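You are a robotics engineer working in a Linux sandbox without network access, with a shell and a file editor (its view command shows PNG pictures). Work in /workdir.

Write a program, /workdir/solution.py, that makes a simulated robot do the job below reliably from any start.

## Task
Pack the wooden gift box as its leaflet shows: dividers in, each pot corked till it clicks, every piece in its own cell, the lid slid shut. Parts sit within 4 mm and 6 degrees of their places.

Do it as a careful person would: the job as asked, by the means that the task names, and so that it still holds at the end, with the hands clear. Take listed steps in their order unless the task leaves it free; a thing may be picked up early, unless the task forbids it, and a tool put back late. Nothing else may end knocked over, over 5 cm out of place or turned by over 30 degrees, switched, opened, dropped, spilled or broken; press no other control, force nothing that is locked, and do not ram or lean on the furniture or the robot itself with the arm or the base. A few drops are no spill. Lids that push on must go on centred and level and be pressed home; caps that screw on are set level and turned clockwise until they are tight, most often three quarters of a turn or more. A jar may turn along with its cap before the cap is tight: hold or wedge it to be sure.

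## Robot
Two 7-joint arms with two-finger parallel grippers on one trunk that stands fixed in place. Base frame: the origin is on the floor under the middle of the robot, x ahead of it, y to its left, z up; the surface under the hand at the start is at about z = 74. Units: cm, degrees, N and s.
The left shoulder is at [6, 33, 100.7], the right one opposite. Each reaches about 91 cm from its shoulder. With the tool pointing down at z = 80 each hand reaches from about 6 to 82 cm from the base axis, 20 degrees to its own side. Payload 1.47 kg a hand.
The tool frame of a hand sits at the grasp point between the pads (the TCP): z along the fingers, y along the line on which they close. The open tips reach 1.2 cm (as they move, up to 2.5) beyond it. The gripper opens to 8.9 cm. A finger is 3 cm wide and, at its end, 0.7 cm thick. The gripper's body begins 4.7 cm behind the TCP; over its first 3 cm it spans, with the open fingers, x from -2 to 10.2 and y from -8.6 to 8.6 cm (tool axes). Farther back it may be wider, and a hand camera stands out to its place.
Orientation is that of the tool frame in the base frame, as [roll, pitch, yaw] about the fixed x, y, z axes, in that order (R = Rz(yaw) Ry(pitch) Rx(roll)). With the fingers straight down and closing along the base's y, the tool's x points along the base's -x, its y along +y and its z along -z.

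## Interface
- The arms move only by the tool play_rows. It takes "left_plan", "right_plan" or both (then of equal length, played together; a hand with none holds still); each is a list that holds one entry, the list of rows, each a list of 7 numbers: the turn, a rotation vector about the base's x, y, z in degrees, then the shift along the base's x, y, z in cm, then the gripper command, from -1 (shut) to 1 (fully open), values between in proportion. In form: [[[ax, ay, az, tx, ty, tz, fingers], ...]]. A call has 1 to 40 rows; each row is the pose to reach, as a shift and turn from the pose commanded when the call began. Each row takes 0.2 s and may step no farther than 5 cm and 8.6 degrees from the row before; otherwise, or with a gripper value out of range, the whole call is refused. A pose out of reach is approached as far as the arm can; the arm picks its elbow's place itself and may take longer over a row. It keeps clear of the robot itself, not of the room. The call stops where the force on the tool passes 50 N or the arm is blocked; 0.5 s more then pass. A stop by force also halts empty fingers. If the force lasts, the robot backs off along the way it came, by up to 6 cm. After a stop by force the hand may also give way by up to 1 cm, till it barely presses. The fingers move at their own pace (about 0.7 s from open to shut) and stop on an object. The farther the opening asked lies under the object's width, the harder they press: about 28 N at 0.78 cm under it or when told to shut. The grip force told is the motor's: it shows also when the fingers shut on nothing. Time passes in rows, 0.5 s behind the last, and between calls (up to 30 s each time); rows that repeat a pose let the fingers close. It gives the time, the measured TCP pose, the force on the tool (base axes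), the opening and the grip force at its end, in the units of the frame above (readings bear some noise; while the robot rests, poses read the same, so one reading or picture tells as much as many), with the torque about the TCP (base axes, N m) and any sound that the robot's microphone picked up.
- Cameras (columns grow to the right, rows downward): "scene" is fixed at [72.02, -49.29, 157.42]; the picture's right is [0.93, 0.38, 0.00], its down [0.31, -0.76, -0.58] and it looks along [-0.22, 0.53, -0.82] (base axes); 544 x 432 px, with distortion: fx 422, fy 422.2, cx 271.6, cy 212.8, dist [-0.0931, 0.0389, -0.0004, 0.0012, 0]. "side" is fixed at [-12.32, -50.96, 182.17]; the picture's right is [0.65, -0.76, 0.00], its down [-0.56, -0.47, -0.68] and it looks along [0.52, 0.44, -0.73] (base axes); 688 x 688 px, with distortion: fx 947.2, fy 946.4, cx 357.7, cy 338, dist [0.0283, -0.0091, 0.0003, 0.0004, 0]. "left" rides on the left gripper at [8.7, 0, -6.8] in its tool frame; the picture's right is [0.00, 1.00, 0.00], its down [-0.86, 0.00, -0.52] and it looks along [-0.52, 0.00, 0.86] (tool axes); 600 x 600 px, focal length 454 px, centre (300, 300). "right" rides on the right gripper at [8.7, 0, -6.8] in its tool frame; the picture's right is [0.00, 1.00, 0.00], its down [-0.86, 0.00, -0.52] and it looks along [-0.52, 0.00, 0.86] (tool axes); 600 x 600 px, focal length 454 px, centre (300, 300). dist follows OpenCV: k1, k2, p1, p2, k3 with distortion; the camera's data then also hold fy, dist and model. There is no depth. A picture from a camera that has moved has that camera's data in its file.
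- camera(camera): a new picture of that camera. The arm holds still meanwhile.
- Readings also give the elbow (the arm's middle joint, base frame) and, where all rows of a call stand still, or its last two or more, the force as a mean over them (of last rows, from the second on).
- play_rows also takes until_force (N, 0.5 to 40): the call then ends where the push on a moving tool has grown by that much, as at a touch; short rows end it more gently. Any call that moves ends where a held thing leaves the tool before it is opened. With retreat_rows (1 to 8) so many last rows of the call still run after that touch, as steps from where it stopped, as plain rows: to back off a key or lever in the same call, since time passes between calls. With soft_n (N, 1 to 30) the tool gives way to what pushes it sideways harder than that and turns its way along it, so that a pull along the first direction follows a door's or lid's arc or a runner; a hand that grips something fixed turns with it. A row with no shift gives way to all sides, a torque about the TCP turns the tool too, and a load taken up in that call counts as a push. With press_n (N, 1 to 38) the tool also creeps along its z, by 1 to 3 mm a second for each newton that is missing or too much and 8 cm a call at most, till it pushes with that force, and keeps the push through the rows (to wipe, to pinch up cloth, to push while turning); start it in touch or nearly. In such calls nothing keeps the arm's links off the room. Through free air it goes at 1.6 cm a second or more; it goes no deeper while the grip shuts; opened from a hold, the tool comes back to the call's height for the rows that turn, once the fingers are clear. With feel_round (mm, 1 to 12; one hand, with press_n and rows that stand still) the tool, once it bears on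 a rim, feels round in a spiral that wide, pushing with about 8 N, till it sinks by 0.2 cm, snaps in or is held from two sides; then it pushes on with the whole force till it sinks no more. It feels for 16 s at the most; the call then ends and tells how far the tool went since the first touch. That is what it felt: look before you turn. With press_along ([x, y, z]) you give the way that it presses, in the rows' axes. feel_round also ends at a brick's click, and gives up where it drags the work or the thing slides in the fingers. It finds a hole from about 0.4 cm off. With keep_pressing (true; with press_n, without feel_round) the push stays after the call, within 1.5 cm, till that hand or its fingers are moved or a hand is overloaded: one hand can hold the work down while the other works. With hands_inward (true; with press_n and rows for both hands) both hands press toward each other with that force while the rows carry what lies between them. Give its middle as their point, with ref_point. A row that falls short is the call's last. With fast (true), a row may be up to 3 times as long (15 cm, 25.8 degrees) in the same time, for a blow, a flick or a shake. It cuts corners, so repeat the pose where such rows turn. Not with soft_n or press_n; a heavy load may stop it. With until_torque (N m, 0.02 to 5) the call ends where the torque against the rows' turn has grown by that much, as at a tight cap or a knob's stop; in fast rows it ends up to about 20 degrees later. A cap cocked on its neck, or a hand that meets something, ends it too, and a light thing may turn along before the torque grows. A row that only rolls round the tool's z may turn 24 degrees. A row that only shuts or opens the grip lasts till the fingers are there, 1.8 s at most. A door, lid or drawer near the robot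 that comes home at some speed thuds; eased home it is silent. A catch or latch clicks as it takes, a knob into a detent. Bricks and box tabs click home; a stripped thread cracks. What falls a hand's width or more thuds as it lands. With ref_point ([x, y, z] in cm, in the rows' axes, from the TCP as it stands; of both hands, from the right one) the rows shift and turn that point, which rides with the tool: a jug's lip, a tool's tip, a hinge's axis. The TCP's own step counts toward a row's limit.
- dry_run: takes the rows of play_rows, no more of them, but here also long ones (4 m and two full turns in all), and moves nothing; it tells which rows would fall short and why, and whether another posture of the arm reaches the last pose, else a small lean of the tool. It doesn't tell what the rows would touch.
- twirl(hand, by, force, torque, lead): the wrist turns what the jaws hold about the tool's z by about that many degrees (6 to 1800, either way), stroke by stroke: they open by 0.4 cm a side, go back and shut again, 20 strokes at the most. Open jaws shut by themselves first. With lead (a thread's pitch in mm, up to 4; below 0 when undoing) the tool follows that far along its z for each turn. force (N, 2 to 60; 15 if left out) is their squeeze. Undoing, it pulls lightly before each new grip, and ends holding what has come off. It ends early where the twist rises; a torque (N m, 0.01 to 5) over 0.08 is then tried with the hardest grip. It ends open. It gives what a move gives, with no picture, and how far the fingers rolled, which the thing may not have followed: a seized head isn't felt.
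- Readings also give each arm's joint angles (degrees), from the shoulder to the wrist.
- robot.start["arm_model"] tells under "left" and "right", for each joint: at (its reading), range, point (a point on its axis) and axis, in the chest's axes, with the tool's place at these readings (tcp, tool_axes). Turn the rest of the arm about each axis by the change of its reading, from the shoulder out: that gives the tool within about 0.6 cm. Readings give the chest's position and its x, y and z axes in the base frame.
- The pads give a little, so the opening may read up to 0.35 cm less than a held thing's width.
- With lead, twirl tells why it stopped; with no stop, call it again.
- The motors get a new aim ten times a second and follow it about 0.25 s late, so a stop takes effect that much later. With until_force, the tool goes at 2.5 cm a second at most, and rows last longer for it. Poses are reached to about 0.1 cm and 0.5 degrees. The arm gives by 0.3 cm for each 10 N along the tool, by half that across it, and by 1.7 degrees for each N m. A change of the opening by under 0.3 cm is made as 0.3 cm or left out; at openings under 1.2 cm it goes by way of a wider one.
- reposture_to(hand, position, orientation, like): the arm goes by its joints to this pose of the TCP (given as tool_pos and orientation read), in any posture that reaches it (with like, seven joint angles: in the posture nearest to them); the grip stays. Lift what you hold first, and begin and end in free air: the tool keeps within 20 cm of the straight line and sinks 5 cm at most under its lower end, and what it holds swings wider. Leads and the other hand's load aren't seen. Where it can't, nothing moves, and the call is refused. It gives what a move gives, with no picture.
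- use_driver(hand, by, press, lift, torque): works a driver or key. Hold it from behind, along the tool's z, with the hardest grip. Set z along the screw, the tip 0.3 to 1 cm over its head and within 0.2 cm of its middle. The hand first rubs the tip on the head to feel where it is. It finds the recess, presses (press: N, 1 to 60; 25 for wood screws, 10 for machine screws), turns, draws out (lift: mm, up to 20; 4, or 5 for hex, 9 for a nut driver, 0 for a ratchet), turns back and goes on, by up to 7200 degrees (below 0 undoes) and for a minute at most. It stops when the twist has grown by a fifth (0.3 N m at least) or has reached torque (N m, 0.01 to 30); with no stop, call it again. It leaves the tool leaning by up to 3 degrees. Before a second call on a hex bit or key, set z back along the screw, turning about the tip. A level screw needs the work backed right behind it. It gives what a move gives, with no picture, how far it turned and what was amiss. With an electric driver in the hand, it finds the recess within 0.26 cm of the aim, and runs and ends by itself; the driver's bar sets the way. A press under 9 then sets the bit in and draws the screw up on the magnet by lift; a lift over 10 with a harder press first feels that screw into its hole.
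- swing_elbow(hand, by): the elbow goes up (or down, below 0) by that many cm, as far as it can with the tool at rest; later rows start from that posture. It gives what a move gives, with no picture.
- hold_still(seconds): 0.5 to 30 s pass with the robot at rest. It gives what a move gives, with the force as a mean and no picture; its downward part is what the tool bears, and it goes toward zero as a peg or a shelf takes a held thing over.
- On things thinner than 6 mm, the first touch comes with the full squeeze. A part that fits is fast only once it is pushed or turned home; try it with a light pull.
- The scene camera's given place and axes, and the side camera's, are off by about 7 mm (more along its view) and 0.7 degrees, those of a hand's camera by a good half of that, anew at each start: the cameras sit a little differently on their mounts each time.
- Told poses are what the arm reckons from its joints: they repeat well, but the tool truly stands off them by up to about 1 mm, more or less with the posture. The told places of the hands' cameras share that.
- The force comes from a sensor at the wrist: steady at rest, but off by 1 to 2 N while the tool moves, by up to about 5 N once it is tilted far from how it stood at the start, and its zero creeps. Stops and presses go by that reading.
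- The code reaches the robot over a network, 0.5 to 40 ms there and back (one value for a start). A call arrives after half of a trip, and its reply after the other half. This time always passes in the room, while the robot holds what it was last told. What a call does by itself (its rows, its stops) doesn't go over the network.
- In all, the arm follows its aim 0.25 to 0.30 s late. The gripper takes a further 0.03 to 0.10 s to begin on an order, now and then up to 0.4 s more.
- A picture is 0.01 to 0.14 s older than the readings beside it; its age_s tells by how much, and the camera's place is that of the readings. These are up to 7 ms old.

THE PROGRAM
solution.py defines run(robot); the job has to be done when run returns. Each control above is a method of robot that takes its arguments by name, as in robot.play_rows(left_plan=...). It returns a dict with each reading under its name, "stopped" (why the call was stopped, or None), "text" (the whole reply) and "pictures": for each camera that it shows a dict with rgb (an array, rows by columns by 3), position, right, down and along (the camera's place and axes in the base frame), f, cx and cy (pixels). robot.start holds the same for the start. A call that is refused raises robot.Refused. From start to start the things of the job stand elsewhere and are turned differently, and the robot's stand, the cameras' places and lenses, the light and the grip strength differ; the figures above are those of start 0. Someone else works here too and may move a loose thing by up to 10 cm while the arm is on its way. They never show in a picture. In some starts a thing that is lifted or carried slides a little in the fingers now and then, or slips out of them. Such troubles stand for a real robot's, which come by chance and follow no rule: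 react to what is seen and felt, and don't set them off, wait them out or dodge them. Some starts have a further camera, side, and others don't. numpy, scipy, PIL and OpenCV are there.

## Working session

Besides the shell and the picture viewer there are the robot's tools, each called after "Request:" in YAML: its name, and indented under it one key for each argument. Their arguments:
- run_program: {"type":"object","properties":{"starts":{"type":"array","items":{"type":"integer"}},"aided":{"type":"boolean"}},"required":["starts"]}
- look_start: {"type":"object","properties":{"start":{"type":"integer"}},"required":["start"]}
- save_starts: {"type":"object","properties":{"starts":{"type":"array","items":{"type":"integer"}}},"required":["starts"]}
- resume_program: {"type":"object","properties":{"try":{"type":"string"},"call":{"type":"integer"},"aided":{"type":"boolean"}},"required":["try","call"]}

Start 0 reads:
time: 0.0
left_tool_pos: [46.99, 26.9, 100.62]
left_orientation: [179.9, 0.0, -180.0]
left_wrist_force: [0.0, 0.0, 0.0]
left_moment: [0.0, 0.0, 0.0]
left_grip_width: 8.88
left_gripper_force: 0.0
left_joint angles: [77.4, -26.1, -58.9, 122.0, -23.2, 73.6, -151.9]
left_elbow: [8.11, 44.2, 128.2]
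right_tool_pos: [43.01, -17.01, 100.65]
right_orientation: [180.0, 0.0, 180.0]
right_wrist_force: [0.0, 0.0, 0.0]
right_moment: [0.0, 0.0, 0.0]
right_grip_width: 8.88
right_gripper_force: 0.1
right_joint angles: [82.6, -24.0, -51.2, 124.3, -19.4, 72.3, -139.9]
right_elbow: [8.9, -42.4, 128.79]
chest position: [-0.0, -0.01, 100.69]
chest axes: [[1.0, -0.0002, 0.0], [0.0002, 1.0, 0.0], [0.0, 0.0, 1.0]]
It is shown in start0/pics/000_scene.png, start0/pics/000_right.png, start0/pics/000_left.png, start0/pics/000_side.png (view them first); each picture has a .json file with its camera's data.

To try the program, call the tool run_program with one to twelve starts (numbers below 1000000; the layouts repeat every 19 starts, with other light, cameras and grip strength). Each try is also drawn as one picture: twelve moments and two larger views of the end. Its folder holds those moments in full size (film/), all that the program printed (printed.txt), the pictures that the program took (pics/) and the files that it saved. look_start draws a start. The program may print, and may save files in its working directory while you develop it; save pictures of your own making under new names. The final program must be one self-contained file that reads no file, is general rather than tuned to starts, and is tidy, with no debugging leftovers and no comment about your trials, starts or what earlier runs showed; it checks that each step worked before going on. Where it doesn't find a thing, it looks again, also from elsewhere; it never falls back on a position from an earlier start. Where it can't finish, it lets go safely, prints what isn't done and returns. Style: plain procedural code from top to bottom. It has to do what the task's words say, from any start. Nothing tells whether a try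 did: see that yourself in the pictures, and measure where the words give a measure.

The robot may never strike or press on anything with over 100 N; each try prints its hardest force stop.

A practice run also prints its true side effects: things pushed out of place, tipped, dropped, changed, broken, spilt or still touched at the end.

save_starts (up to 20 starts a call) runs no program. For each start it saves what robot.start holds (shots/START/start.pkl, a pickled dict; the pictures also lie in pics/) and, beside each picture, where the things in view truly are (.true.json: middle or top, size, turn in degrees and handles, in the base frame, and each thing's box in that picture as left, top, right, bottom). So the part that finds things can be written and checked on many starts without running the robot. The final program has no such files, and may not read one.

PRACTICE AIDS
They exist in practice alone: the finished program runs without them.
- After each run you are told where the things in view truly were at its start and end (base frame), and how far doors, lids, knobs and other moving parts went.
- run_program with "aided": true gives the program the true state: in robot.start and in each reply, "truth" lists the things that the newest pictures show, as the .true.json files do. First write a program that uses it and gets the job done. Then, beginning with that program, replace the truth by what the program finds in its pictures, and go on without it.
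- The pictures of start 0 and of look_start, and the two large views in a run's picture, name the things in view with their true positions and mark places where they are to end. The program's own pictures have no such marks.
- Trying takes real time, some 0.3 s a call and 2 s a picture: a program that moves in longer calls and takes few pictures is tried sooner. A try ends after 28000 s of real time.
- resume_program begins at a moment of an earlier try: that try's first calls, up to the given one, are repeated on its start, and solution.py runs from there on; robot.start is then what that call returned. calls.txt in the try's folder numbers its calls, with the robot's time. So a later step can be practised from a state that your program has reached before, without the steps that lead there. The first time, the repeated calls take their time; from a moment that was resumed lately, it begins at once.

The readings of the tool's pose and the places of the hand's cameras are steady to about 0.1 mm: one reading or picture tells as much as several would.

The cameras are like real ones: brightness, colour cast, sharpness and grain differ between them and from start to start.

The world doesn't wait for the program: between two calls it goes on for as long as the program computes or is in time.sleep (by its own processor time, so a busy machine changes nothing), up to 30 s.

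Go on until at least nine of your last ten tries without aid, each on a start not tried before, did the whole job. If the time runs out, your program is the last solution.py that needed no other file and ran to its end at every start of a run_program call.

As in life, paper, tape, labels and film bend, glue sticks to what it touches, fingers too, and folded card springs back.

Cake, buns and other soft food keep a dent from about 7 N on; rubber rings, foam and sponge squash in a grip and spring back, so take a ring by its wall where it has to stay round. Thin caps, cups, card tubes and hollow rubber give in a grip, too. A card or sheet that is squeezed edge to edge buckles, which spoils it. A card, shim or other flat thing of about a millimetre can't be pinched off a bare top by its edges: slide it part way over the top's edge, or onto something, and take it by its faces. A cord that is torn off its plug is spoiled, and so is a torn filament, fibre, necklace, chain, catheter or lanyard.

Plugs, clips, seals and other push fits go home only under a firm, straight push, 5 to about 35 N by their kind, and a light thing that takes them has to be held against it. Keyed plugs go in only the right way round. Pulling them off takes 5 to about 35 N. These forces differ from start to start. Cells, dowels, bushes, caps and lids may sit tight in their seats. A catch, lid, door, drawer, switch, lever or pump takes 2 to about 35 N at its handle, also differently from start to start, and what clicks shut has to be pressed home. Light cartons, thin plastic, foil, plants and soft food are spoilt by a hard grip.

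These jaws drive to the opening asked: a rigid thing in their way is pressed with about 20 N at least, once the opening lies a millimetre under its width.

```bash
cd /workdir; ls -laR . | head -50; cat start0/pics/*.json; nproc; free -g; python3 --version
```

```text
.:
total 16
drwxr-xr-x  4 agent agent 4096 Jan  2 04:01 .
drwxr-xr-x 22 root  root  4096 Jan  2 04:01 ..
drwxr-xr-x  2 agent agent 4096 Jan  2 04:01 pics
drwxr-xr-x  3 agent agent 4096 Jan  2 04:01 start0

./pics:
total 8
drwxr-xr-x 2 agent agent 4096 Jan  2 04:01 .
drwxr-xr-x 4 agent agent 4096 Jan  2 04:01 ..

./start0:
total 12
drwxr-xr-x 3 agent agent 4096 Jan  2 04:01 .
drwxr-xr-x 4 agent agent 4096 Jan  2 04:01 ..
drwxr-xr-x 2 agent agent 4096 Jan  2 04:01 pics

./start0/pics:
total 2004
drwxr-xr-x 2 agent agent   4096 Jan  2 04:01 .
drwxr-xr-x 3 agent agent   4096 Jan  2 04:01 ..
-rw-r--r-- 1 agent agent    191 Jan  1  1970 000_left.json
-rw-r--r-- 1 agent agent 530549 Jan  1  1970 000_left.png
-rw-r--r-- 1 agent agent    192 Jan  1  1970 000_right.json
-rw-r--r-- 1 agent agent 486574 Jan  1  1970 000_right.png
-rw-r--r-- 1 agent agent    275 Jan  1  1970 000_scene.json
-rw-r--r-- 1 agent agent 372219 Jan  1  1970 000_scene.png
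-rw-r--r-- 1 agent agent    274 Jan  1  1970 000_side.json
-rw-r--r-- 1 agent agent 630878 Jan  1  1970 000_side.png
{"position": [38.29, 26.86, 107.42], "right": [0.0002, 1.0, 0.0034], "down": [0.856, -0.0019, 0.5169], "along": [0.5169, 0.0029, -0.856], "f": 454.1, "cx": 300.0, "cy": 300.0, "age_s": 0.037}{"position": [34.24, -17.05, 107.35], "right": [-0.0, 1.0, 0.0011], "down": [0.8562, -0.0006, 0.5166], "along": [0.5166, 0.0009, -0.8562], "f": 454.1, "cx": 300.0, "cy": 300.0, "age_s": 0.045}{"position": [72.02, -49.29, 157.42], "right": [0.9266, 0.3759, 0.0], "down": [0.3074, -0.7577, -0.5756], "along": [-0.2164, 0.5334, -0.8177], "f": 422.0, "cx": 271.6, "cy": 212.8, "fy": 422.2, "dist": [-0.0931, 0.0389, -0.0004, 0.0012, 0], "model": "radial", "age_s": 0.055}{"position": [-12.32, -50.96, 182.17], "right": [0.646, -0.7633, 0.0], "down": [-0.5576, -0.4719, -0.683], "along": [0.5213, 0.4412, -0.7304], "f": 947.2, "cx": 357.7, "cy": 338.0, "fy": 946.4, "dist": [0.0283, -0.0091, 0.0003, 0.0004, 0], "model": "radial", "age_s": 0.024}2
               total        used        free      shared  buff/cache   available
Mem:               3           0           3           0           0           3
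Swap:              0           0           0
Python 3.13.15
```

View /workdir/start0/pics/000_scene.png

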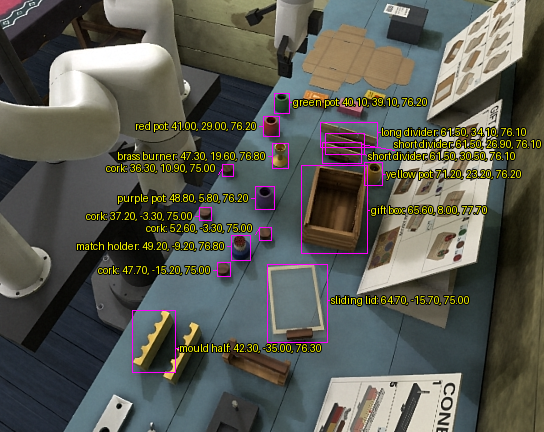

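View /workdir/start0/pics/000_right.png

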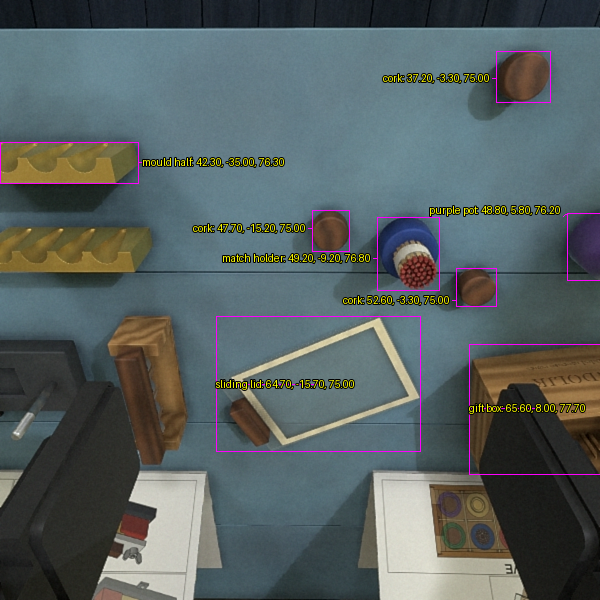

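View /workdir/start0/pics/000_left.png

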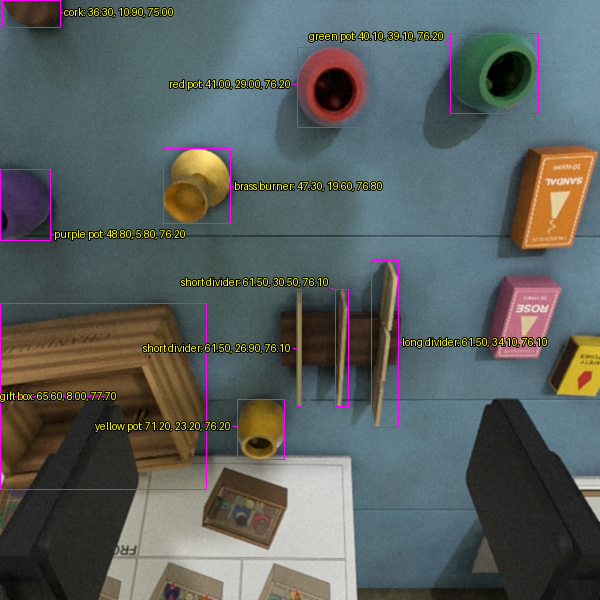

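View /workdir/start0/pics/000_side.png

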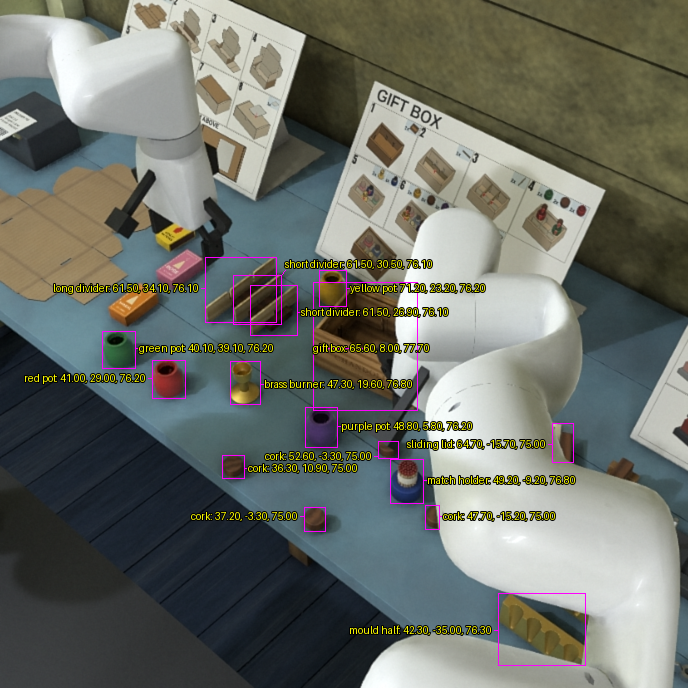

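Request:
save_starts:
  starts: [0,1,2,3,4,5,6,7,8,9,10,11,12,13,14,15,16,17,18]

```text
shots/0: start.pkl, pics/000_scene.true.json, pics/000_right.true.json, pics/000_left.true.json, pics/000_side.true.json
shots/1: start.pkl, pics/000_scene.true.json, pics/000_right.true.json, pics/000_left.true.json, pics/000_side.true.json
shots/2: start.pkl, pics/000_scene.true.json, pics/000_right.true.json, pics/000_left.true.json, pics/000_side.true.json
shots/3: start.pkl, pics/000_scene.true.json, pics/000_right.true.json, pics/000_left.true.json, pics/000_side.true.json
shots/4: start.pkl, pics/000_scene.true.json, pics/000_right.true.json, pics/000_left.true.json, pics/000_side.true.json
shots/5: start.pkl, pics/000_scene.true.json, pics/000_right.true.json, pics/000_left.true.json, pics/000_side.true.json
shots/6: start.pkl, pics/000_scene.true.json, pics/000_right.true.json, pics/000_left.true.json, pics/000_side.true.json
shots/7: start.pkl, pics/000_scene.true.json, pics/000_right.true.json, pics/000_left.true.json, pics/000_side.true.json
shots/8: start.pkl, pics/000_scene.true.json, pics/000_right.true.json, pics/000_left.true.json, pics/000_side.true.json
shots/9: start.pkl, pics/000_scene.true.json, pics/000_right.true.json, pics/000_left.true.json, pics/000_side.true.json
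shots/10: start.pkl, pics/000_scene.true.json, pics/000_right.true.json, pics/000_left.true.json, pics/000_side.true.json
shots/11: start.pkl, pics/000_scene.true.json, pics/000_right.true.json, pics/000_left.true.json, pics/000_side.true.json
shots/12: start.pkl, pics/000_scene.true.json, pics/000_right.true.json, pics/000_left.true.json, pics/000_side.true.json
shots/13: start.pkl, pics/000_scene.true.json, pics/000_right.true.json, pics/000_left.true.json, pics/000_side.true.json
shots/14: start.pkl, pics/000_scene.true.json, pics/000_right.true.json, pics/000_left.true.json, pics/000_side.true.json
shots/15: start.pkl, pics/000_scene.true.json, pics/000_right.true.json, pics/000_left.true.json, pics/000_side.true.json
shots/16: start.pkl, pics/000_scene.true.json, pics/000_right.true.json, pics/000_left.true.json, pics/000_side.true.json
shots/17: start.pkl, pics/000_scene.true.json, pics/000_right.true.json, pics/000_left.true.json, pics/000_side.true.json
shots/18: start.pkl, pics/000_scene.true.json, pics/000_right.true.json, pics/000_left.true.json, pics/000_side.true.json
```

```bash
cd /workdir; ls shots/0 shots/0/pics; cat shots/0/pics/000_scene.true.json; echo; python3 -c "
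import pickle
s=pickle.load(open('shots/0/start.pkl','rb'))
for k,v in s.items():
    if k=='pictures':
        for c,p in v.items(): print(c,{a:(b if a!='rgb' else b.shape) for a,b in p.items()})
    else: print(k,v)
"
```

```text
shots/0:
pics
start.pkl

shots/0/pics:
000_left.json
000_left.png
000_left.true.json
000_right.json
000_right.png
000_right.true.json
000_scene.json
000_scene.png
000_scene.true.json
000_side.json
000_side.png
000_side.true.json
{"time_s": 0.0, "things": [{"name": "gift box", "centre": [65.6, 8.0, 77.7], "size": [17.4, 12.1, 7.5], "yaw": -81.0, "tilt": 0, "foot_top_z": [74.0, 81.5], "box": [301, 165, 367, 253]}, {"name": "long divider", "centre": [61.5, 34.1, 76.1], "size": [15.5, 0.3, 3.4], "yaw": 0.0, "tilt": 0, "foot_top_z": [74.4, 77.8], "box": [320, 122, 377, 147]}, {"name": "short divider", "centre": [61.5, 30.5, 76.1], "size": [10.2, 0.3, 3.4], "yaw": 0.0, "tilt": 0, "foot_top_z": [74.4, 77.8], "box": [325, 133, 364, 154]}, {"name": "short divider", "centre": [61.5, 26.9, 76.1], "size": [10.2, 0.3, 3.4], "yaw": 0.0, "tilt": 0, "foot_top_z": [74.4, 77.8], "box": [322, 142, 361, 163]}, {"name": "red pot", "centre": [41.0, 29.0, 76.2], "size": [4.4, 4.4, 4.4], "yaw": -111.0, "tilt": 0, "foot_top_z": [74.0, 78.4], "box": [263, 116, 279, 136]}, {"name": "green pot", "centre": [40.1, 39.1, 76.2], "size": [4.4, 4.4, 4.4], "yaw": 76.0, "tilt": 0, "foot_top_z": [74.0, 78.4], "box": [274, 93, 289, 113]}, {"name": "purple pot", "centre": [48.8, 5.8, 76.2], "size": [4.4, 4.4, 4.4], "yaw": -20.0, "tilt": 0, "foot_top_z": [74.0, 78.4], "box": [255, 186, 274, 209]}, {"name": "yellow pot", "centre": [71.2, 23.2, 76.2], "size": [4.4, 4.4, 4.4], "yaw": -39.0, "tilt": 0, "foot_top_z": [74.0, 78.4], "box": [364, 162, 382, 185]}, {"name": "brass burner", "centre":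 [47.3, 19.6, 76.8], "size": [4.3, 4.3, 5.6], "yaw": 104.0, "tilt": 0, "foot_top_z": [74.0, 79.6], "box": [272, 143, 288, 168]}, {"name": "match holder", "centre": [49.2, -9.2, 76.8], "size": [4.3, 4.3, 5.6], "yaw": -80.0, "tilt": 0, "foot_top_z": [74.0, 79.6], "box": [231, 235, 250, 260]}, {"name": "sliding lid", "centre": [64.7, -15.7, 75.0], "size": [16.8, 11.0, 2.1], "yaw": -63.0, "tilt": 0, "foot_top_z": [74.0, 76.1], "box": [267, 264, 327, 342]}, {"name": "cork", "centre": [36.3, 10.9, 75.0], "size": [2.8, 2.8, 2.1], "yaw": 9.0, "tilt": 0, "foot_top_z": [74.0, 76.1], "box": [222, 164, 233, 176]}, {"name": "cork", "centre": [52.6, -3.3, 75.0], "size": [2.8, 2.8, 2.1], "yaw": -170.0, "tilt": 0, "foot_top_z": [74.0, 76.1], "box": [259, 227, 271, 240]}, {"name": "cork", "centre": [47.7, -15.2, 75.0], "size": [2.8, 2.8, 2.1], "yaw": 53.0, "tilt": 0, "foot_top_z": [74.0, 76.1], "box": [217, 262, 230, 276]}, {"name": "cork", "centre": [37.2, -3.3, 75.0], "size": [2.8, 2.8, 2.1], "yaw": 59.0, "tilt": 0, "foot_top_z": [74.0, 76.1], "box": [199, 207, 211, 220]}, {"name": "mould half", "centre": [42.3, -35.0, 76.3], "size": [11.2, 1.6, 4.6], "yaw": -90.0, "tilt": 0, "foot_top_z": [74.0, 78.6], "box": [132, 310, 175, 372]}]}
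stopped None
text time: 0.0
left_tool_pos: [46.99, 26.9, 100.62]
left_orientation: [179.9, 0.0, -180.0]
left_wrist_force: [0.0, 0.0, 0.0]
left_moment: [0.0, 0.0, 0.0]
left_grip_width: 8.88
left_gripper_force: 0.0
left_joint angles: [77.4, -26.1, -58.9, 122.0, -23.2, 73.6, -151.9]
left_elbow: [8.11, 44.2, 128.2]
right_tool_pos: [43.01, -17.01, 100.65]
right_orientation: [180.0, 0.0, 180.0]
right_wrist_force: [0.0, 0.0, 0.0]
right_moment: [0.0, 0.0, 0.0]
right_grip_width: 8.88
right_gripper_force: 0.1
right_joint angles: [82.6, -24.0, -51.2, 124.3, -19.4, 72.3, -139.9]
right_elbow: [8.9, -42.4, 128.79]
chest position: [-0.0, -0.01, 100.69]
chest axes: [[1.0, -0.0002, 0.0], [0.0002, 1.0, 0.0], [0.0, 0.0, 1.0]]
time 0.0
left_tool_pos [46.99, 26.9, 100.62]
left_orientation [179.9, 0.0, -180.0]
left_wrist_force [0.0, 0.0, 0.0]
left_moment [0.0, 0.0, 0.0]
left_grip_width 8.88
left_gripper_force 0.0
left_joint angles [77.4, -26.1, -58.9, 122.0, -23.2, 73.6, -151.9]
left_elbow [8.11, 44.2, 128.2]
right_tool_pos [43.01, -17.01, 100.65]
right_orientation [180.0, 0.0, 180.0]
right_wrist_force [0.0, 0.0, 0.0]
right_moment [0.0, 0.0, 0.0]
right_grip_width 8.88
right_gripper_force 0.1
right_joint angles [82.6, -24.0, -51.2, 124.3, -19.4, 72.3, -139.9]
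right_elbow [8.9, -42.4, 128.79]
chest position [-0.0, -0.01, 100.69]
chest axes [[1.0, -0.0002, 0.0], [0.0002, 1.0, 0.0], [0.0, 0.0, 1.0]]
scene {'position': array([ 72.02, -49.29, 157.42]), 'right': array([0.9266, 0.3759, 0.    ]), 'down': array([ 0.3074, -0.7577, -0.5756]), 'along': array([-0.2164,  0.5334, -0.8177]), 'f': 422.0, 'cx': 271.6, 'cy': 212.8, 'fy': 422.2, 'dist': array([-0.0931,  0.0389, -0.0004,  0.0012,  0.    ]), 'model': 'radial', 'age_s': 0.055, 'rgb': (432, 544, 3)}
right {'position': array([ 34.24, -17.05, 107.35]), 'right': array([-0.    ,  1.    ,  0.0011]), 'down': array([ 8.562e-01, -6.000e-04,  5.166e-01]), 'along': array([ 0.5166,  0.0009, -0.8562]), 'f': 454.1, 'cx': 300.0, 'cy': 300.0, 'age_s': 0.045, 'rgb': (600, 600, 3)}
left {'position': array([ 38.29,  26.86, 107.42]), 'right': array([2.0e-04, 1.0e+00, 3.4e-03]), 'down': array([ 0.856 , -0.0019,  0.5169]), 'along': array([ 0.5169,  0.0029, -0.856 ]), 'f': 454.1, 'cx': 300.0, 'cy': 300.0, 'age_s': 0.037, 'rgb': (600, 600, 3)}
side {'position': array([-12.32, -50.96, 182.17]), 'right': array([ 0.646 , -0.7633,  0.    ]), 'down': array([-0.5576, -0.4719, -0.683 ]), 'along': array([ 0.5213,  0.4412, -0.7304]), 'f': 947.2, 'cx': 357.7, 'cy': 338.0, 'fy': 946.4, 'dist': array([ 0.0283, -0.0091,  0.0003,  0.0004,  0.    ]), 'model': 'radial', 'age_s': 0.024, 'rgb': (688, 688, 3)}
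arm_model {'left': {'at': [77.35, -26.09, -58.93, 122.03, -23.24, 73.56, -151.85], 'range': [[-175.0, 175.0], [-116.0, 118.0], [-175.0, 175.0], [-3.0, 181.0], [-175.0, 175.0], [-95.0, 178.0], [-175.0, 175.0]], 'point': [[6.0, 33.0, 0.0], [6.0, 33.0, 0.0], [3.18, 45.57, 26.31], [8.1, 44.18, 27.51], [40.28, 30.43, 24.61], [40.28, 30.43, 24.61], [46.98, 26.87, 14.91]], 'axis': [[0.0, 0.0, -1.0], [0.9757, 0.219, 0.0], [0.0963, -0.4291, -0.8981], [0.3351, 0.8636, -0.3767], [-0.8456, 0.452, 0.2839], [0.4718, 0.8817, 0.0018], [0.0, -0.002, 1.0]], 'slides': [False, False, False, False, False, False, False], 'tcp': [46.98, 26.9, -0.07], 'tool_axes': [[-1.0, 0.0001, 0.0], [0.0001, 1.0, 0.002], [0.0, 0.002, -1.0]]}, 'right': {'at': [82.58, -24.01, -51.17, 124.34, -19.43, 72.27, -139.89], 'range': [[-175.0, 175.0], [-116.0, 118.0], [-175.0, 175.0], [-3.0, 181.0], [-175.0, 175.0], [-95.0, 178.0], [-175.0, 175.0]], 'point': [[6.0, -33.0, 0.0], [6.0, -33.0, 0.0], [4.46, -44.82, 26.77], [8.9, -42.37, 28.1], [37.22, -21.89, 24.63], [37.22, -21.89, 24.63], [43.03, -17.0, 14.93]], 'axis': [[0.0, 0.0, 1.0], [-0.9916, 0.1291, 0.0], [-0.0525, -0.4034, 0.9135], [-0.5299, 0.7866, 0.3169], [0.7285, 0.6135, -0.3046], [-0.6441, 0.7649, 0.0], [-0.0001, -0.0001, -1.0]], 'slides': [False, False, False, False, False, False, False], 'tcp': [43.03, -17.0, -0.05], 'tool_axes': [[-1.0, 0.0001, 0.0001], [0.0001, 1.0, 0.0], [-0.0001, -0.0001, -1.0]]}}
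```

```bash
cd /workdir; mkdir -p tmp; python3 -c "
import pickle,json,glob
import numpy as np
from PIL import Image
ims=[]
for i in range(19):
    s=pickle.load(open(f'shots/{i}/start.pkl','rb'))
    T={}
    for f in glob.glob(f'shots/{i}/pics/*.true.json'):
        for t in json.load(open(f))['things']:
            T[(t['name'],tuple(t['centre']))]=t
    print('---',i,s['left_tool_pos'],s['right_tool_pos'],s['chest position'],list(s['pictures']), s['pictures']['scene']['position'], s['pictures']['scene']['rgb'].shape)
    print('; '.join(f\"{t['name']} {t['centre']} y{t['yaw']:.0f}\"+(f\" {t['size']}\" if t['name'] in('gift box','sliding lid','long divider') or 'pot' in t['name'] and 0 else '') for k,t in sorted(T.items())))
    ims.append(Image.fromarray(s['pictures']['scene']['rgb']).resize((544,432)))
for k in range(0,19,6):
    W=Image.new('RGB',(544*3,432*2))
    for j,im in enumerate(ims[k:k+6]): W.paste(im,(544*(j%3),432*(j//3)))
    W.save(f'tmp/scenes{k}.png')
"
```

```text
--- 0 [46.99, 26.9, 100.62] [43.01, -17.01, 100.65] [-0.0, -0.01, 100.69] ['scene', 'right', 'left', 'side'] [ 72.02 -49.29 157.42] (432, 544, 3)
brass burner [47.3, 19.6, 76.8] y104; cork [36.3, 10.9, 75.0] y9; cork [37.2, -3.3, 75.0] y59; cork [47.7, -15.2, 75.0] y53; cork [52.6, -3.3, 75.0] y-170; gift box [65.6, 8.0, 77.7] y-81 [17.4, 12.1, 7.5]; green pot [40.1, 39.1, 76.2] y76; long divider [61.5, 34.1, 76.1] y0 [15.5, 0.3, 3.4]; match holder [49.2, -9.2, 76.8] y-80; mould half [42.3, -35.0, 76.3] y-90; purple pot [48.8, 5.8, 76.2] y-20; red pot [41.0, 29.0, 76.2] y-111; short divider [61.5, 26.9, 76.1] y0; short divider [61.5, 30.5, 76.1] y0; sliding lid [64.7, -15.7, 75.0] y-63 [16.8, 11.0, 2.1]; yellow pot [71.2, 23.2, 76.2] y-39
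--- 1 [40.1, 23.08, 103.46] [37.02, -12.62, 107.11] [-0.0, -0.0, 100.7] ['scene', 'right', 'left', 'side'] [ 76.3  -45.96 164.42] (432, 544, 3)
brass burner [50.1, -29.3, 76.8] y-87; cork [33.7, 2.3, 75.0] y146; cork [34.3, -19.3, 75.0] y-36; cork [44.7, -20.5, 75.0] y86; cork [68.3, -5.6, 75.0] y169; gift box [61.1, 7.9, 77.7] y29 [17.4, 12.1, 7.5]; green pot [42.5, 26.6, 76.2] y169; long divider [56.5, 29.1, 76.1] y0 [15.5, 0.3, 3.4]; match holder [41.5, -11.9, 76.8] y-5; purple pot [43.5, 16.2, 76.2] y-122; red pot [40.6, 5.8, 76.2] y-132; sandal packet [43.5, 40.5, 75.1] y-87; short divider [56.5, 21.9, 76.1] y0; short divider [56.5, 25.5, 76.1] y0; sliding lid [56.5, -15.3, 75.0] y-90 [16.8, 11.0, 2.1]; yellow pot [45.0, -2.9, 76.2] y-174
--- 2 [38.98, 32.5, 105.23] [46.25, 1.49, 107.44] [-0.01, -0.01, 100.71] ['scene', 'right', 'left', 'side'] [ 24.39 -66.43 139.44] (432, 544, 3)
brass burner [45.0, -8.2, 76.8] y-61; cork [37.4, -25.7, 75.0] y30; cork [45.2, 23.4, 75.0] y119; cork [45.9, -21.2, 75.0] y-179; cork [51.5, 0.5, 75.0] y-107; gift box [62.4, 15.6, 77.7] y101 [17.4, 12.1, 7.5]; green pot [39.7, 2.6, 76.2] y88; long divider [56.5, 34.1, 76.1] y0 [15.5, 0.3, 3.4]; match holder [48.4, 7.9, 76.8] y-59; purple pot [39.6, 32.9, 76.2] y-41; red pot [37.6, -14.9, 76.2] y-11; sandal packet [43.5, 45.5, 75.1] y-87; short divider [56.5, 26.9, 76.1] y0; short divider [56.5, 30.5, 76.1] y0; sliding lid [59.5, -13.4, 75.0] y-104 [16.8, 11.0, 2.1]; yellow pot [39.3, 11.5, 76.2] y13
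--- 3 [43.72, 15.22, 105.96] [43.04, -17.08, 105.83] [-0.01, -0.01, 100.7] ['scene', 'right', 'left', 'side'] [ 42.98 -76.89 143.36] (432, 544, 3)
brass burner [45.6, 15.8, 76.8] y-33; cork [56.7, -28.6, 75.0] y-167; cork [58.1, -5.6, 75.0] y-116; cork [58.2, 7.5, 75.0] y145; cork [69.8, -10.9, 75.0] y-4; gift box [70.1, 2.8, 77.7] y-90 [17.4, 12.1, 7.5]; green pot [48.1, 24.2, 76.2] y-93; long divider [66.5, 24.1, 76.1] y0 [15.5, 0.3, 3.4]; match holder [45.2, -27.2, 76.8] y-111; purple pot [53.6, 13.2, 76.2] y1; red pot [45.9, 7.3, 76.2] y-47; sandal packet [53.5, 35.5, 75.1] y-87; short divider [66.5, 16.9, 76.1] y0; short divider [66.5, 20.5, 76.1] y0; sliding lid [72.7, -25.0, 75.0] y82 [16.8, 11.0, 2.1]; yellow pot [52.9, -22.7, 76.2] y176
--- 4 [48.81, 8.68, 104.24] [40.19, -22.89, 104.29] [-0.01, -0.01, 100.7] ['scene', 'right', 'left', 'side'] [ 24.62 -83.53 135.02] (432, 544, 3)
brass burner [51.0, -21.0, 76.8] y97; cork [39.9, -31.1, 75.0] y60; cork [51.5, -37.6, 75.0] y-171; cork [54.0, -13.1, 75.0] y-101; cork [56.1, -45.0, 75.0] y-64; gift box [63.5, -7.5, 77.7] y90 [17.4, 12.1, 7.5]; green pot [45.0, 15.8, 76.2] y137; long divider [61.5, 14.1, 76.1] y0 [15.5, 0.3, 3.4]; match holder [52.6, -30.2, 76.8] y-51; purple pot [40.3, 5.8, 76.2] y-17; red pot [44.4, -11.8, 76.2] y-19; sandal packet [48.5, 25.5, 75.1] y-87; short divider [61.5, 6.9, 76.1] y0; short divider [61.5, 10.5, 76.1] y0; sliding lid [69.3, -29.0, 75.0] y-87 [16.8, 11.0, 2.1]; yellow pot [41.0, -22.7, 76.2] y175
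--- 5 [44.08, 14.06, 106.61] [41.95, -19.59, 104.35] [-0.01, -0.01, 100.7] ['scene', 'right', 'left', 'side'] [ 72.15 -66.26 156.3 ] (432, 544, 3)
brass burner [49.2, -23.4, 76.8] y-117; cork [42.9, -1.3, 75.0] y147; cork [45.9, -11.0, 75.0] y111; cork [48.9, -44.9, 75.0] y18; cork [49.1, -31.7, 75.0] y-166; gift box [69.8, -9.9, 77.7] y-61 [17.4, 12.1, 7.5]; green pot [44.3, 14.8, 76.2] y57; long divider [66.5, 14.1, 76.1] y0 [15.5, 0.3, 3.4]; match holder [52.3, -14.8, 76.8] y-44; purple pot [49.7, 3.3, 76.2] y52; red pot [52.6, 11.4, 76.2] y140; sandal packet [53.5, 25.5, 75.1] y-87; short divider [66.5, 6.9, 76.1] y0; short divider [66.5, 10.5, 76.1] y0; sliding lid [62.8, -30.7, 75.0] y92 [16.8, 11.0, 2.1]; yellow pot [54.7, -6.5, 76.2] y-60
--- 6 [43.99, 14.3, 102.41] [41.19, -21.27, 103.02] [0.01, 0.02, 100.71] ['scene', 'right', 'left', 'side'] [ 26.75 -72.5  146.19] (432, 544, 3)
brass burner [41.0, -19.3, 76.8] y30; cork [32.5, -28.4, 75.0] y-61; cork [33.8, -22.4, 75.0] y-129; cork [38.9, -28.1, 75.0] y88; cork [56.3, -19.1, 75.0] y-39; gift box [54.2, 0.3, 77.7] y-104 [17.4, 12.1, 7.5]; green pot [30.4, 33.5, 76.2] y-177; long divider [51.5, 19.1, 76.1] y0 [15.5, 0.3, 3.4]; match holder [31.1, 8.5, 76.8] y27; purple pot [40.5, -6.4, 76.2] y170; red pot [41.9, 8.1, 76.2] y-92; sandal packet [38.5, 30.5, 75.1] y-87; short divider [51.5, 11.9, 76.1] y0; short divider [51.5, 15.5, 76.1] y0; sliding lid [53.1, -29.3, 75.0] y180 [16.8, 11.0, 2.1]; yellow pot [33.4, -4.2, 76.2] y-65
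--- 7 [37.86, 10.04, 109.37] [38.22, -26.17, 110.65] [-0.0, -0.01, 100.7] ['scene', 'right', 'left', 'side'] [ 14.15  62.95 143.66] (432, 544, 3)
brass burner [41.0, -35.8, 76.8] y82; cork [39.0, -24.2, 75.0] y6; cork [44.7, -18.6, 75.0] y-113; cork [49.0, 14.9, 75.0] y-175; cork [56.8, 6.2, 75.0] y47; gift box [63.1, -9.3, 77.7] y-53 [17.4, 12.1, 7.5]; green pot [41.9, 11.1, 76.2] y-77; long divider [61.5, 19.1, 76.1] y0 [15.5, 0.3, 3.4]; match holder [49.4, -34.3, 76.8] y-7; purple pot [36.9, -11.9, 76.2] y1; red pot [47.7, -0.9, 76.2] y-59; sandal packet [48.5, 30.5, 75.1] y-87; short divider [61.5, 11.9, 76.1] y0; short divider [61.5, 15.5, 76.1] y0; sliding lid [65.0, -32.3, 75.0] y52 [16.8, 11.0, 2.1]; yellow pot [46.4, -10.6, 76.2] y37
--- 8 [38.56, 25.57, 105.72] [38.94, -4.06, 106.96] [-0.01, 0.01, 100.7] ['scene', 'right', 'left', 'side'] [ 20.99  99.02 166.39] (432, 544, 3)
brass burner [45.2, -0.3, 76.8] y148; cork [39.0, -0.5, 75.0] y100; cork [39.7, -10.0, 75.0] y-43; cork [41.6, -15.5, 75.0] y-2; cork [47.0, -11.4, 75.0] y88; gift box [64.2, 11.8, 77.7] y-92 [17.4, 12.1, 7.5]; green pot [49.1, 33.4, 76.2] y17; long divider [61.5, 34.1, 76.1] y0 [15.5, 0.3, 3.4]; match holder [52.2, 26.4, 76.8] y-20; purple pot [44.8, 24.7, 76.2] y127; red pot [40.0, 14.3, 76.2] y-64; sandal packet [48.5, 45.5, 75.1] y-87; short divider [61.5, 26.9, 76.1] y0; short divider [61.5, 30.5, 76.1] y0; sliding lid [62.3, -7.8, 75.0] y22 [16.8, 11.0, 2.1]; yellow pot [53.2, 5.9, 76.2] y115
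--- 9 [37.95, 9.72, 108.79] [35.34, -16.9, 109.31] [-0.0, -0.01, 100.71] ['scene', 'right', 'left', 'side'] [ 22.54 -87.2  139.97] (432, 544, 3)
brass burner [37.0, 1.6, 76.8] y-42; cork [36.0, -43.5, 75.0] y121; cork [38.4, -6.0, 75.0] y-79; cork [48.0, -33.8, 75.0] y-83; cork [48.8, -22.5, 75.0] y-119; gift box [53.6, -7.5, 77.7] y86 [17.4, 12.1, 7.5]; green pot [44.9, 6.9, 76.2] y-136; long divider [56.5, 14.1, 76.1] y0 [15.5, 0.3, 3.4]; match holder [67.5, -18.1, 76.8] y-146; purple pot [35.7, 20.8, 76.2] y91; red pot [47.2, 18.8, 76.2] y-34; sandal packet [43.5, 25.5, 75.1] y-87; short divider [56.5, 6.9, 76.1] y0; short divider [56.5, 10.5, 76.1] y0; sliding lid [62.4, -35.4, 75.0] y-102 [16.8, 11.0, 2.1]; yellow pot [35.4, -16.3, 76.2] y-122
--- 10 [44.06, 14.09, 103.82] [37.28, -27.49, 110.04] [-0.02, -0.01, 100.72] ['scene', 'right', 'left', 'side'] [  68.31 -104.93  163.11] (432, 544, 3)
brass burner [72.5, -29.5, 76.8] y-3; cork [47.9, -37.5, 75.0] y-152; cork [49.0, -9.4, 75.0] y155; cork [49.8, -22.2, 75.0] y175; cork [50.2, -16.3, 75.0] y84; gift box [65.3, -9.5, 77.7] y8 [17.4, 12.1, 7.5]; green pot [42.7, 1.6, 76.2] y-157; long divider [61.5, 14.1, 76.1] y0 [15.5, 0.3, 3.4]; match holder [47.0, -30.5, 76.8] y-67; purple pot [50.8, 0.9, 76.2] y49; red pot [42.9, -10.7, 76.2] y178; sandal packet [48.5, 25.5, 75.1] y-87; short divider [61.5, 6.9, 76.1] y0; short divider [61.5, 10.5, 76.1] y0; sliding lid [60.4, -33.1, 75.0] y-85 [16.8, 11.0, 2.1]; yellow pot [45.5, 11.2, 76.2] y12
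--- 11 [36.3, 32.83, 109.5] [41.33, -51.87, 109.5] [0.02, -0.02, 100.71] ['scene', 'right', 'left', 'side'] [ 24.69 -53.26 172.05] (432, 544, 3)
brass burner [78.0, 5.8, 76.8] y53; cork [48.0, 2.6, 75.0] y26; cork [54.3, 1.6, 75.0] y-93; cork [63.2, 0.3, 75.0] y-20; cork [67.9, 2.3, 75.0] y1; filling plate [47.0, -57.0, 74.5] y-90; gift box [60.1, 15.0, 77.7] y-91 [17.4, 12.1, 7.5]; green pot [53.0, 28.4, 76.2] y-81; long divider [66.5, 34.1, 76.1] y0 [15.5, 0.3, 3.4]; match holder [60.3, -6.4, 76.8] y162; purple pot [50.9, 38.3, 76.2] y-80; red pot [44.7, 20.7, 76.2] y61; short divider [66.5, 26.9, 76.1] y0; short divider [66.5, 30.5, 76.1] y0; sliding lid [76.7, -14.6, 75.0] y-128 [16.8, 11.0, 2.1]; yellow pot [74.3, 15.0, 76.2] y-24
--- 12 [42.14, 19.15, 105.83] [44.57, -12.49, 104.19] [-0.0, 0.01, 100.7] ['scene', 'right', 'left', 'side'] [ 75.74  59.17 154.31] (432, 544, 3)
brass burner [47.3, -11.2, 76.8] y116; cork [36.8, 4.7, 75.0] y-100; cork [40.9, -10.5, 75.0] y-100; cork [49.5, -2.8, 75.0] y-40; cork [53.2, 8.4, 75.0] y-145; gift box [66.9, 2.9, 77.7] y-177 [17.4, 12.1, 7.5]; green pot [48.6, 27.7, 76.2] y46; long divider [61.5, 29.1, 76.1] y0 [15.5, 0.3, 3.4]; match holder [42.0, -25.7, 76.8] y110; purple pot [51.6, 17.4, 76.2] y-55; red pot [44.8, 4.8, 76.2] y-176; sandal packet [48.5, 40.5, 75.1] y-87; short divider [61.5, 21.9, 76.1] y0; short divider [61.5, 25.5, 76.1] y0; sliding lid [61.0, -19.7, 75.0] y-101 [16.8, 11.0, 2.1]; yellow pot [40.1, 32.5, 76.2] y163
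--- 13 [38.69, 6.1, 109.89] [38.86, -25.11, 108.06] [-0.03, 0.02, 100.72] ['scene', 'right', 'left', 'side'] [ 22.14 -78.96 142.35] (432, 544, 3)
brass burner [51.5, -6.1, 76.8] y65; cork [47.7, -33.9, 75.0] y-71; cork [49.3, -41.3, 75.0] y-172; cork [54.2, -13.7, 75.0] y-173; cork [64.8, -21.9, 75.0] y-87; gift box [66.6, -5.3, 77.7] y-102 [17.4, 12.1, 7.5]; green pot [45.1, 15.5, 76.2] y-154; long divider [66.5, 14.1, 76.1] y0 [15.5, 0.3, 3.4]; match holder [47.6, -19.5, 76.8] y-26; purple pot [55.0, -26.7, 76.2] y-57; red pot [47.6, 5.4, 76.2] y-105; sandal packet [53.5, 25.5, 75.1] y-87; short divider [66.5, 6.9, 76.1] y0; short divider [66.5, 10.5, 76.1] y0; sliding lid [70.0, -34.9, 75.0] y0 [16.8, 11.0, 2.1]; yellow pot [55.1, -34.9, 76.2] y-115
--- 14 [46.38, 22.89, 104.45] [42.06, -19.31, 103.53] [0.01, -0.02, 100.71] ['scene', 'right', 'left', 'side'] [ 27.99  99.23 161.53] (432, 544, 3)
brass burner [39.8, -24.3, 76.8] y19; cork [46.5, -26.6, 75.0] y136; cork [49.9, 8.4, 75.0] y142; cork [51.8, -27.6, 75.0] y-82; cork [53.9, -10.4, 75.0] y-81; gift box [64.5, 9.3, 77.7] y-63 [17.4, 12.1, 7.5]; green pot [42.3, 29.4, 76.2] y-119; long divider [61.5, 29.1, 76.1] y0 [15.5, 0.3, 3.4]; match holder [52.0, -18.7, 76.8] y-20; purple pot [50.4, 0.1, 76.2] y116; red pot [48.4, 18.5, 76.2] y-120; sandal packet [48.5, 40.5, 75.1] y-87; short divider [61.5, 21.9, 76.1] y0; short divider [61.5, 25.5, 76.1] y0; sliding lid [67.0, -20.4, 75.0] y-68 [16.8, 11.0, 2.1]; yellow pot [42.3, -7.6, 76.2] y-14
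--- 15 [36.59, 13.95, 108.0] [42.93, -17.36, 104.46] [-0.0, -0.01, 100.71] ['scene', 'right', 'left', 'side'] [ 83.58 -57.65 154.42] (432, 544, 3)
brass burner [45.8, -28.9, 76.8] y21; cork [39.5, -23.2, 75.0] y19; cork [40.7, -1.3, 75.0] y94; cork [49.5, -6.0, 75.0] y141; cork [51.6, 1.8, 75.0] y154; gift box [63.4, 2.1, 77.7] y-98 [17.4, 12.1, 7.5]; green pot [40.3, 16.2, 76.2] y-154; long divider [61.5, 24.1, 76.1] y0 [15.5, 0.3, 3.4]; match holder [44.3, -13.4, 76.8] y-60; mould half [42.3, -45.0, 76.3] y-90; purple pot [47.4, 17.4, 76.2] y97; red pot [43.6, 8.4, 76.2] y60; short divider [61.5, 16.9, 76.1] y0; short divider [61.5, 20.5, 76.1] y0; sliding lid [66.2, -25.9, 75.0] y40 [16.8, 11.0, 2.1]; yellow pot [51.8, 9.8, 76.2] y-75
--- 16 [41.29, 20.89, 102.01] [42.4, -18.7, 106.16] [-0.01, -0.02, 100.69] ['scene', 'right', 'left', 'side'] [ 56.85  51.7  168.56] (432, 544, 3)
brass burner [52.4, -11.3, 76.8] y-80; cork [41.6, -8.4, 75.0] y-170; cork [45.0, -15.2, 75.0] y-160; cork [49.3, 7.1, 75.0] y-141; cork [51.2, -34.6, 75.0] y19; gift box [65.0, 4.4, 77.7] y-127 [17.4, 12.1, 7.5]; green pot [53.3, 26.4, 76.2] y-62; long divider [66.5, 24.1, 76.1] y0 [15.5, 0.3, 3.4]; match holder [52.0, -22.7, 76.8] y-11; purple pot [43.3, 29.6, 76.2] y-130; red pot [49.7, 14.1, 76.2] y-107; sandal packet [53.5, 35.5, 75.1] y-87; short divider [66.5, 16.9, 76.1] y0; short divider [66.5, 20.5, 76.1] y0; sliding lid [70.6, -26.6, 75.0] y149 [16.8, 11.0, 2.1]; yellow pot [50.1, 0.1, 76.2] y47
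--- 17 [36.24, 28.77, 110.75] [46.05, -4.72, 110.39] [-0.02, -0.01, 100.7] ['scene', 'right', 'left', 'side'] [ 15.72 -59.81 143.82] (432, 544, 3)
brass burner [42.9, -24.4, 76.8] y-163; cork [33.2, 8.4, 75.0] y20; cork [39.2, 4.7, 75.0] y80; cork [43.1, -15.5, 75.0] y63; cork [44.7, -0.5, 75.0] y-51; gift box [55.5, 13.3, 77.7] y82 [17.4, 12.1, 7.5]; green pot [67.2, 24.8, 76.2] y-88; long divider [56.5, 34.1, 76.1] y0 [15.5, 0.3, 3.4]; match holder [35.0, -6.1, 76.8] y113; purple pot [34.5, 28.5, 76.2] y-92; red pot [44.1, 33.5, 76.2] y-107; sandal packet [43.5, 45.5, 75.1] y-87; short divider [56.5, 26.9, 76.1] y0; short divider [56.5, 30.5, 76.1] y0; sliding lid [57.9, -10.1, 75.0] y-121 [16.8, 11.0, 2.1]; yellow pot [42.4, 17.4, 76.2] y0
--- 18 [38.17, 33.25, 108.32] [38.06, -8.95, 106.81] [-0.01, 0.0, 100.71] ['scene', 'right', 'left', 'side'] [ 19.24 -87.01 161.86] (432, 544, 3)
brass burner [49.3, -5.7, 76.8] y7; cork [41.1, -20.8, 75.0] y-56; cork [43.1, -4.0, 75.0] y-35; cork [47.3, -22.6, 75.0] y24; cork [62.2, 4.0, 75.0] y-111; gift box [61.4, 17.5, 77.7] y2 [17.4, 12.1, 7.5]; green pot [48.3, 32.1, 76.2] y50; long divider [61.5, 34.1, 76.1] y0 [15.5, 0.3, 3.4]; match holder [71.0, 3.8, 76.8] y-78; purple pot [44.4, 21.8, 76.2] y-165; red pot [54.9, 5.5, 76.2] y51; sandal packet [48.5, 45.5, 75.1] y-87; short divider [61.5, 26.9, 76.1] y0; short divider [61.5, 30.5, 76.1] y0; sliding lid [62.7, -15.8, 75.0] y10 [16.8, 11.0, 2.1]; yellow pot [47.2, 11.1, 76.2] y55
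```

View /workdir/tmp/scenes0.png

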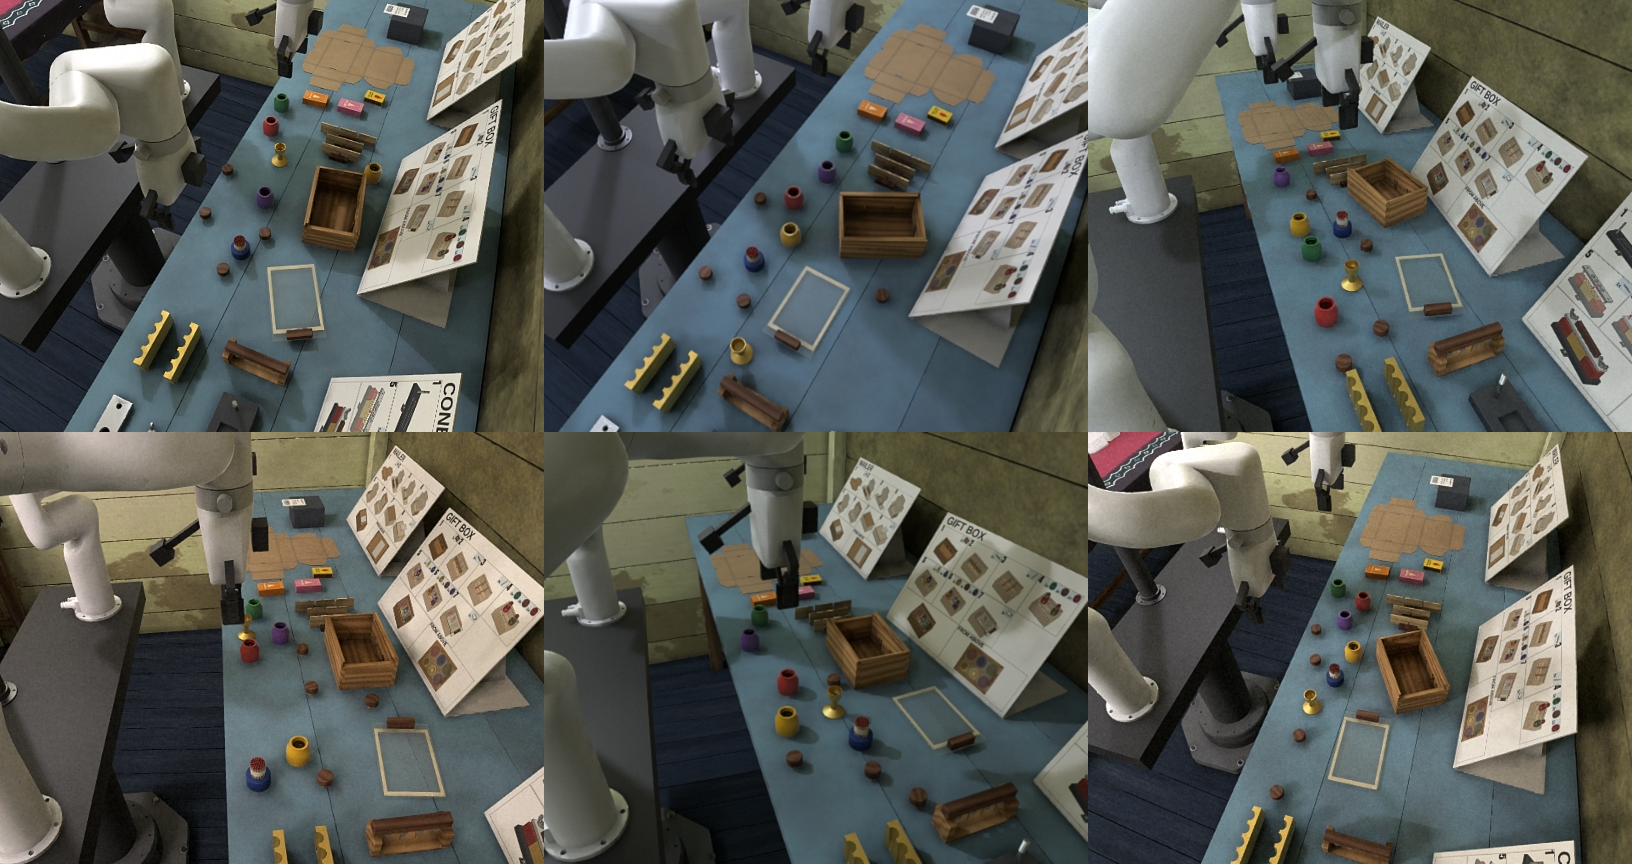

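```bash
cd /workdir; cat > lib0.py <<'EOF'
import numpy as np
from scipy.spatial.transform import Rotation as Rot
from PIL import Image
S = {}
def upd(r):
    S['r'] = r
    return r
def pose(h):
    r = S['r']
    return np.array(r[h + '_tool_pos'], float), Rot.from_euler('xyz', r[h + '_orientation'], degrees=True).as_matrix()
def down(yaw=0, pitch=0):
    # yaw 0: camera on the robot's side; pitch>0: tool points forward
    return (Rot.from_euler('z', yaw, degrees=True) * Rot.from_euler('y', -pitch, degrees=True) * Rot.from_euler('xyz', [180, 0, 180], degrees=True)).as_matrix()
def move(robot, h, p, R, g=1.0, step=4.5, **kw):
    p0, R0 = pose(h)
    d = np.array(p) - p0
    rv = Rot.from_matrix(R @ R0.T).as_rotvec(degrees=True)
    n = int(max(1, np.ceil(np.linalg.norm(d) / step), np.ceil(np.linalg.norm(rv) / 8)))
    rows = [[*(rv * k / n), *(d * k / n), g] for k in range(1, n + 1)]
    rows = [[float(x) for x in r] for r in rows]
    r = upd(robot.play_rows(**{h + '_plan': [rows]}, **kw))
    print(h, 'to', np.round(p, 1), '->', r[h + '_tool_pos'], r[h + '_orientation'], r['stopped'], r[h+'_joint angles'])
    return r
def shot(robot, cam, name):
    r = robot.camera(camera=cam)
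    Image.fromarray(r['pictures'][cam]['rgb']).save(name + '.png')
    return r
EOF
cat lib0.py > solution.py; cat >> solution.py <<'EOF'
def run(robot):
    upd(robot.start)
    print([m for m in dir(robot) if not m.startswith('_')])
    print(robot.start.get('truth'))
    r = move(robot, 'right', [43, -25, 105], down(0))
    print(r['text']); print(r.keys()); print(list(r['pictures']))
    move(robot, 'left', [60, 5, 108], down(0, 20))
    r = shot(robot, 'left', 'leaf0')
    print(r['text']); print(r.keys())
    move(robot, 'left', [72, 12, 102], down(0, 15))
    shot(robot, 'left', 'leaf1')
    move(robot, 'left', [72, -2, 102], down(0, 15))
    shot(robot, 'left', 'leaf2')
    move(robot, 'left', [72, 12, 93], down(0, 15))
    shot(robot, 'left', 'leaf3')
    move(robot, 'left', [72, -2, 93], down(0, 15))
    shot(robot, 'left', 'leaf4')
    move(robot, 'left', [64, 8, 96], down(0, -20))
    shot(robot, 'left', 'box0')
    move(robot, 'left', [58, 8, 88], down(0, 0))
    shot(robot, 'left', 'box1')
    move(robot, 'left', [58, 30, 88], down(0, 0))
    shot(robot, 'left', 'rack0')
    move(robot, 'left', [61.5, 36, 86], down(-90, 10))
    shot(robot, 'left', 'rack1')
    move(robot, 'left', [64, 18, 90], down(-90, 0))
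    shot(robot, 'left', 'box2')
    move(robot, 'left', [50, 35, 100], down(0, 0))
    move(robot, 'right', [60, -16, 88], down(0, 0))
    shot(robot, 'right', 'lid0')
    move(robot, 'right', [67, -4, 87], down(90, 10))
    shot(robot, 'right', 'box3')
    move(robot, 'right', [68, -24, 82], down(90, 20))
    shot(robot, 'right', 'lid1')
    move(robot, 'right', [44, -12, 84], down(0, 20))
    shot(robot, 'right', 'cork0')
EOF
```

```text
(no output)
```

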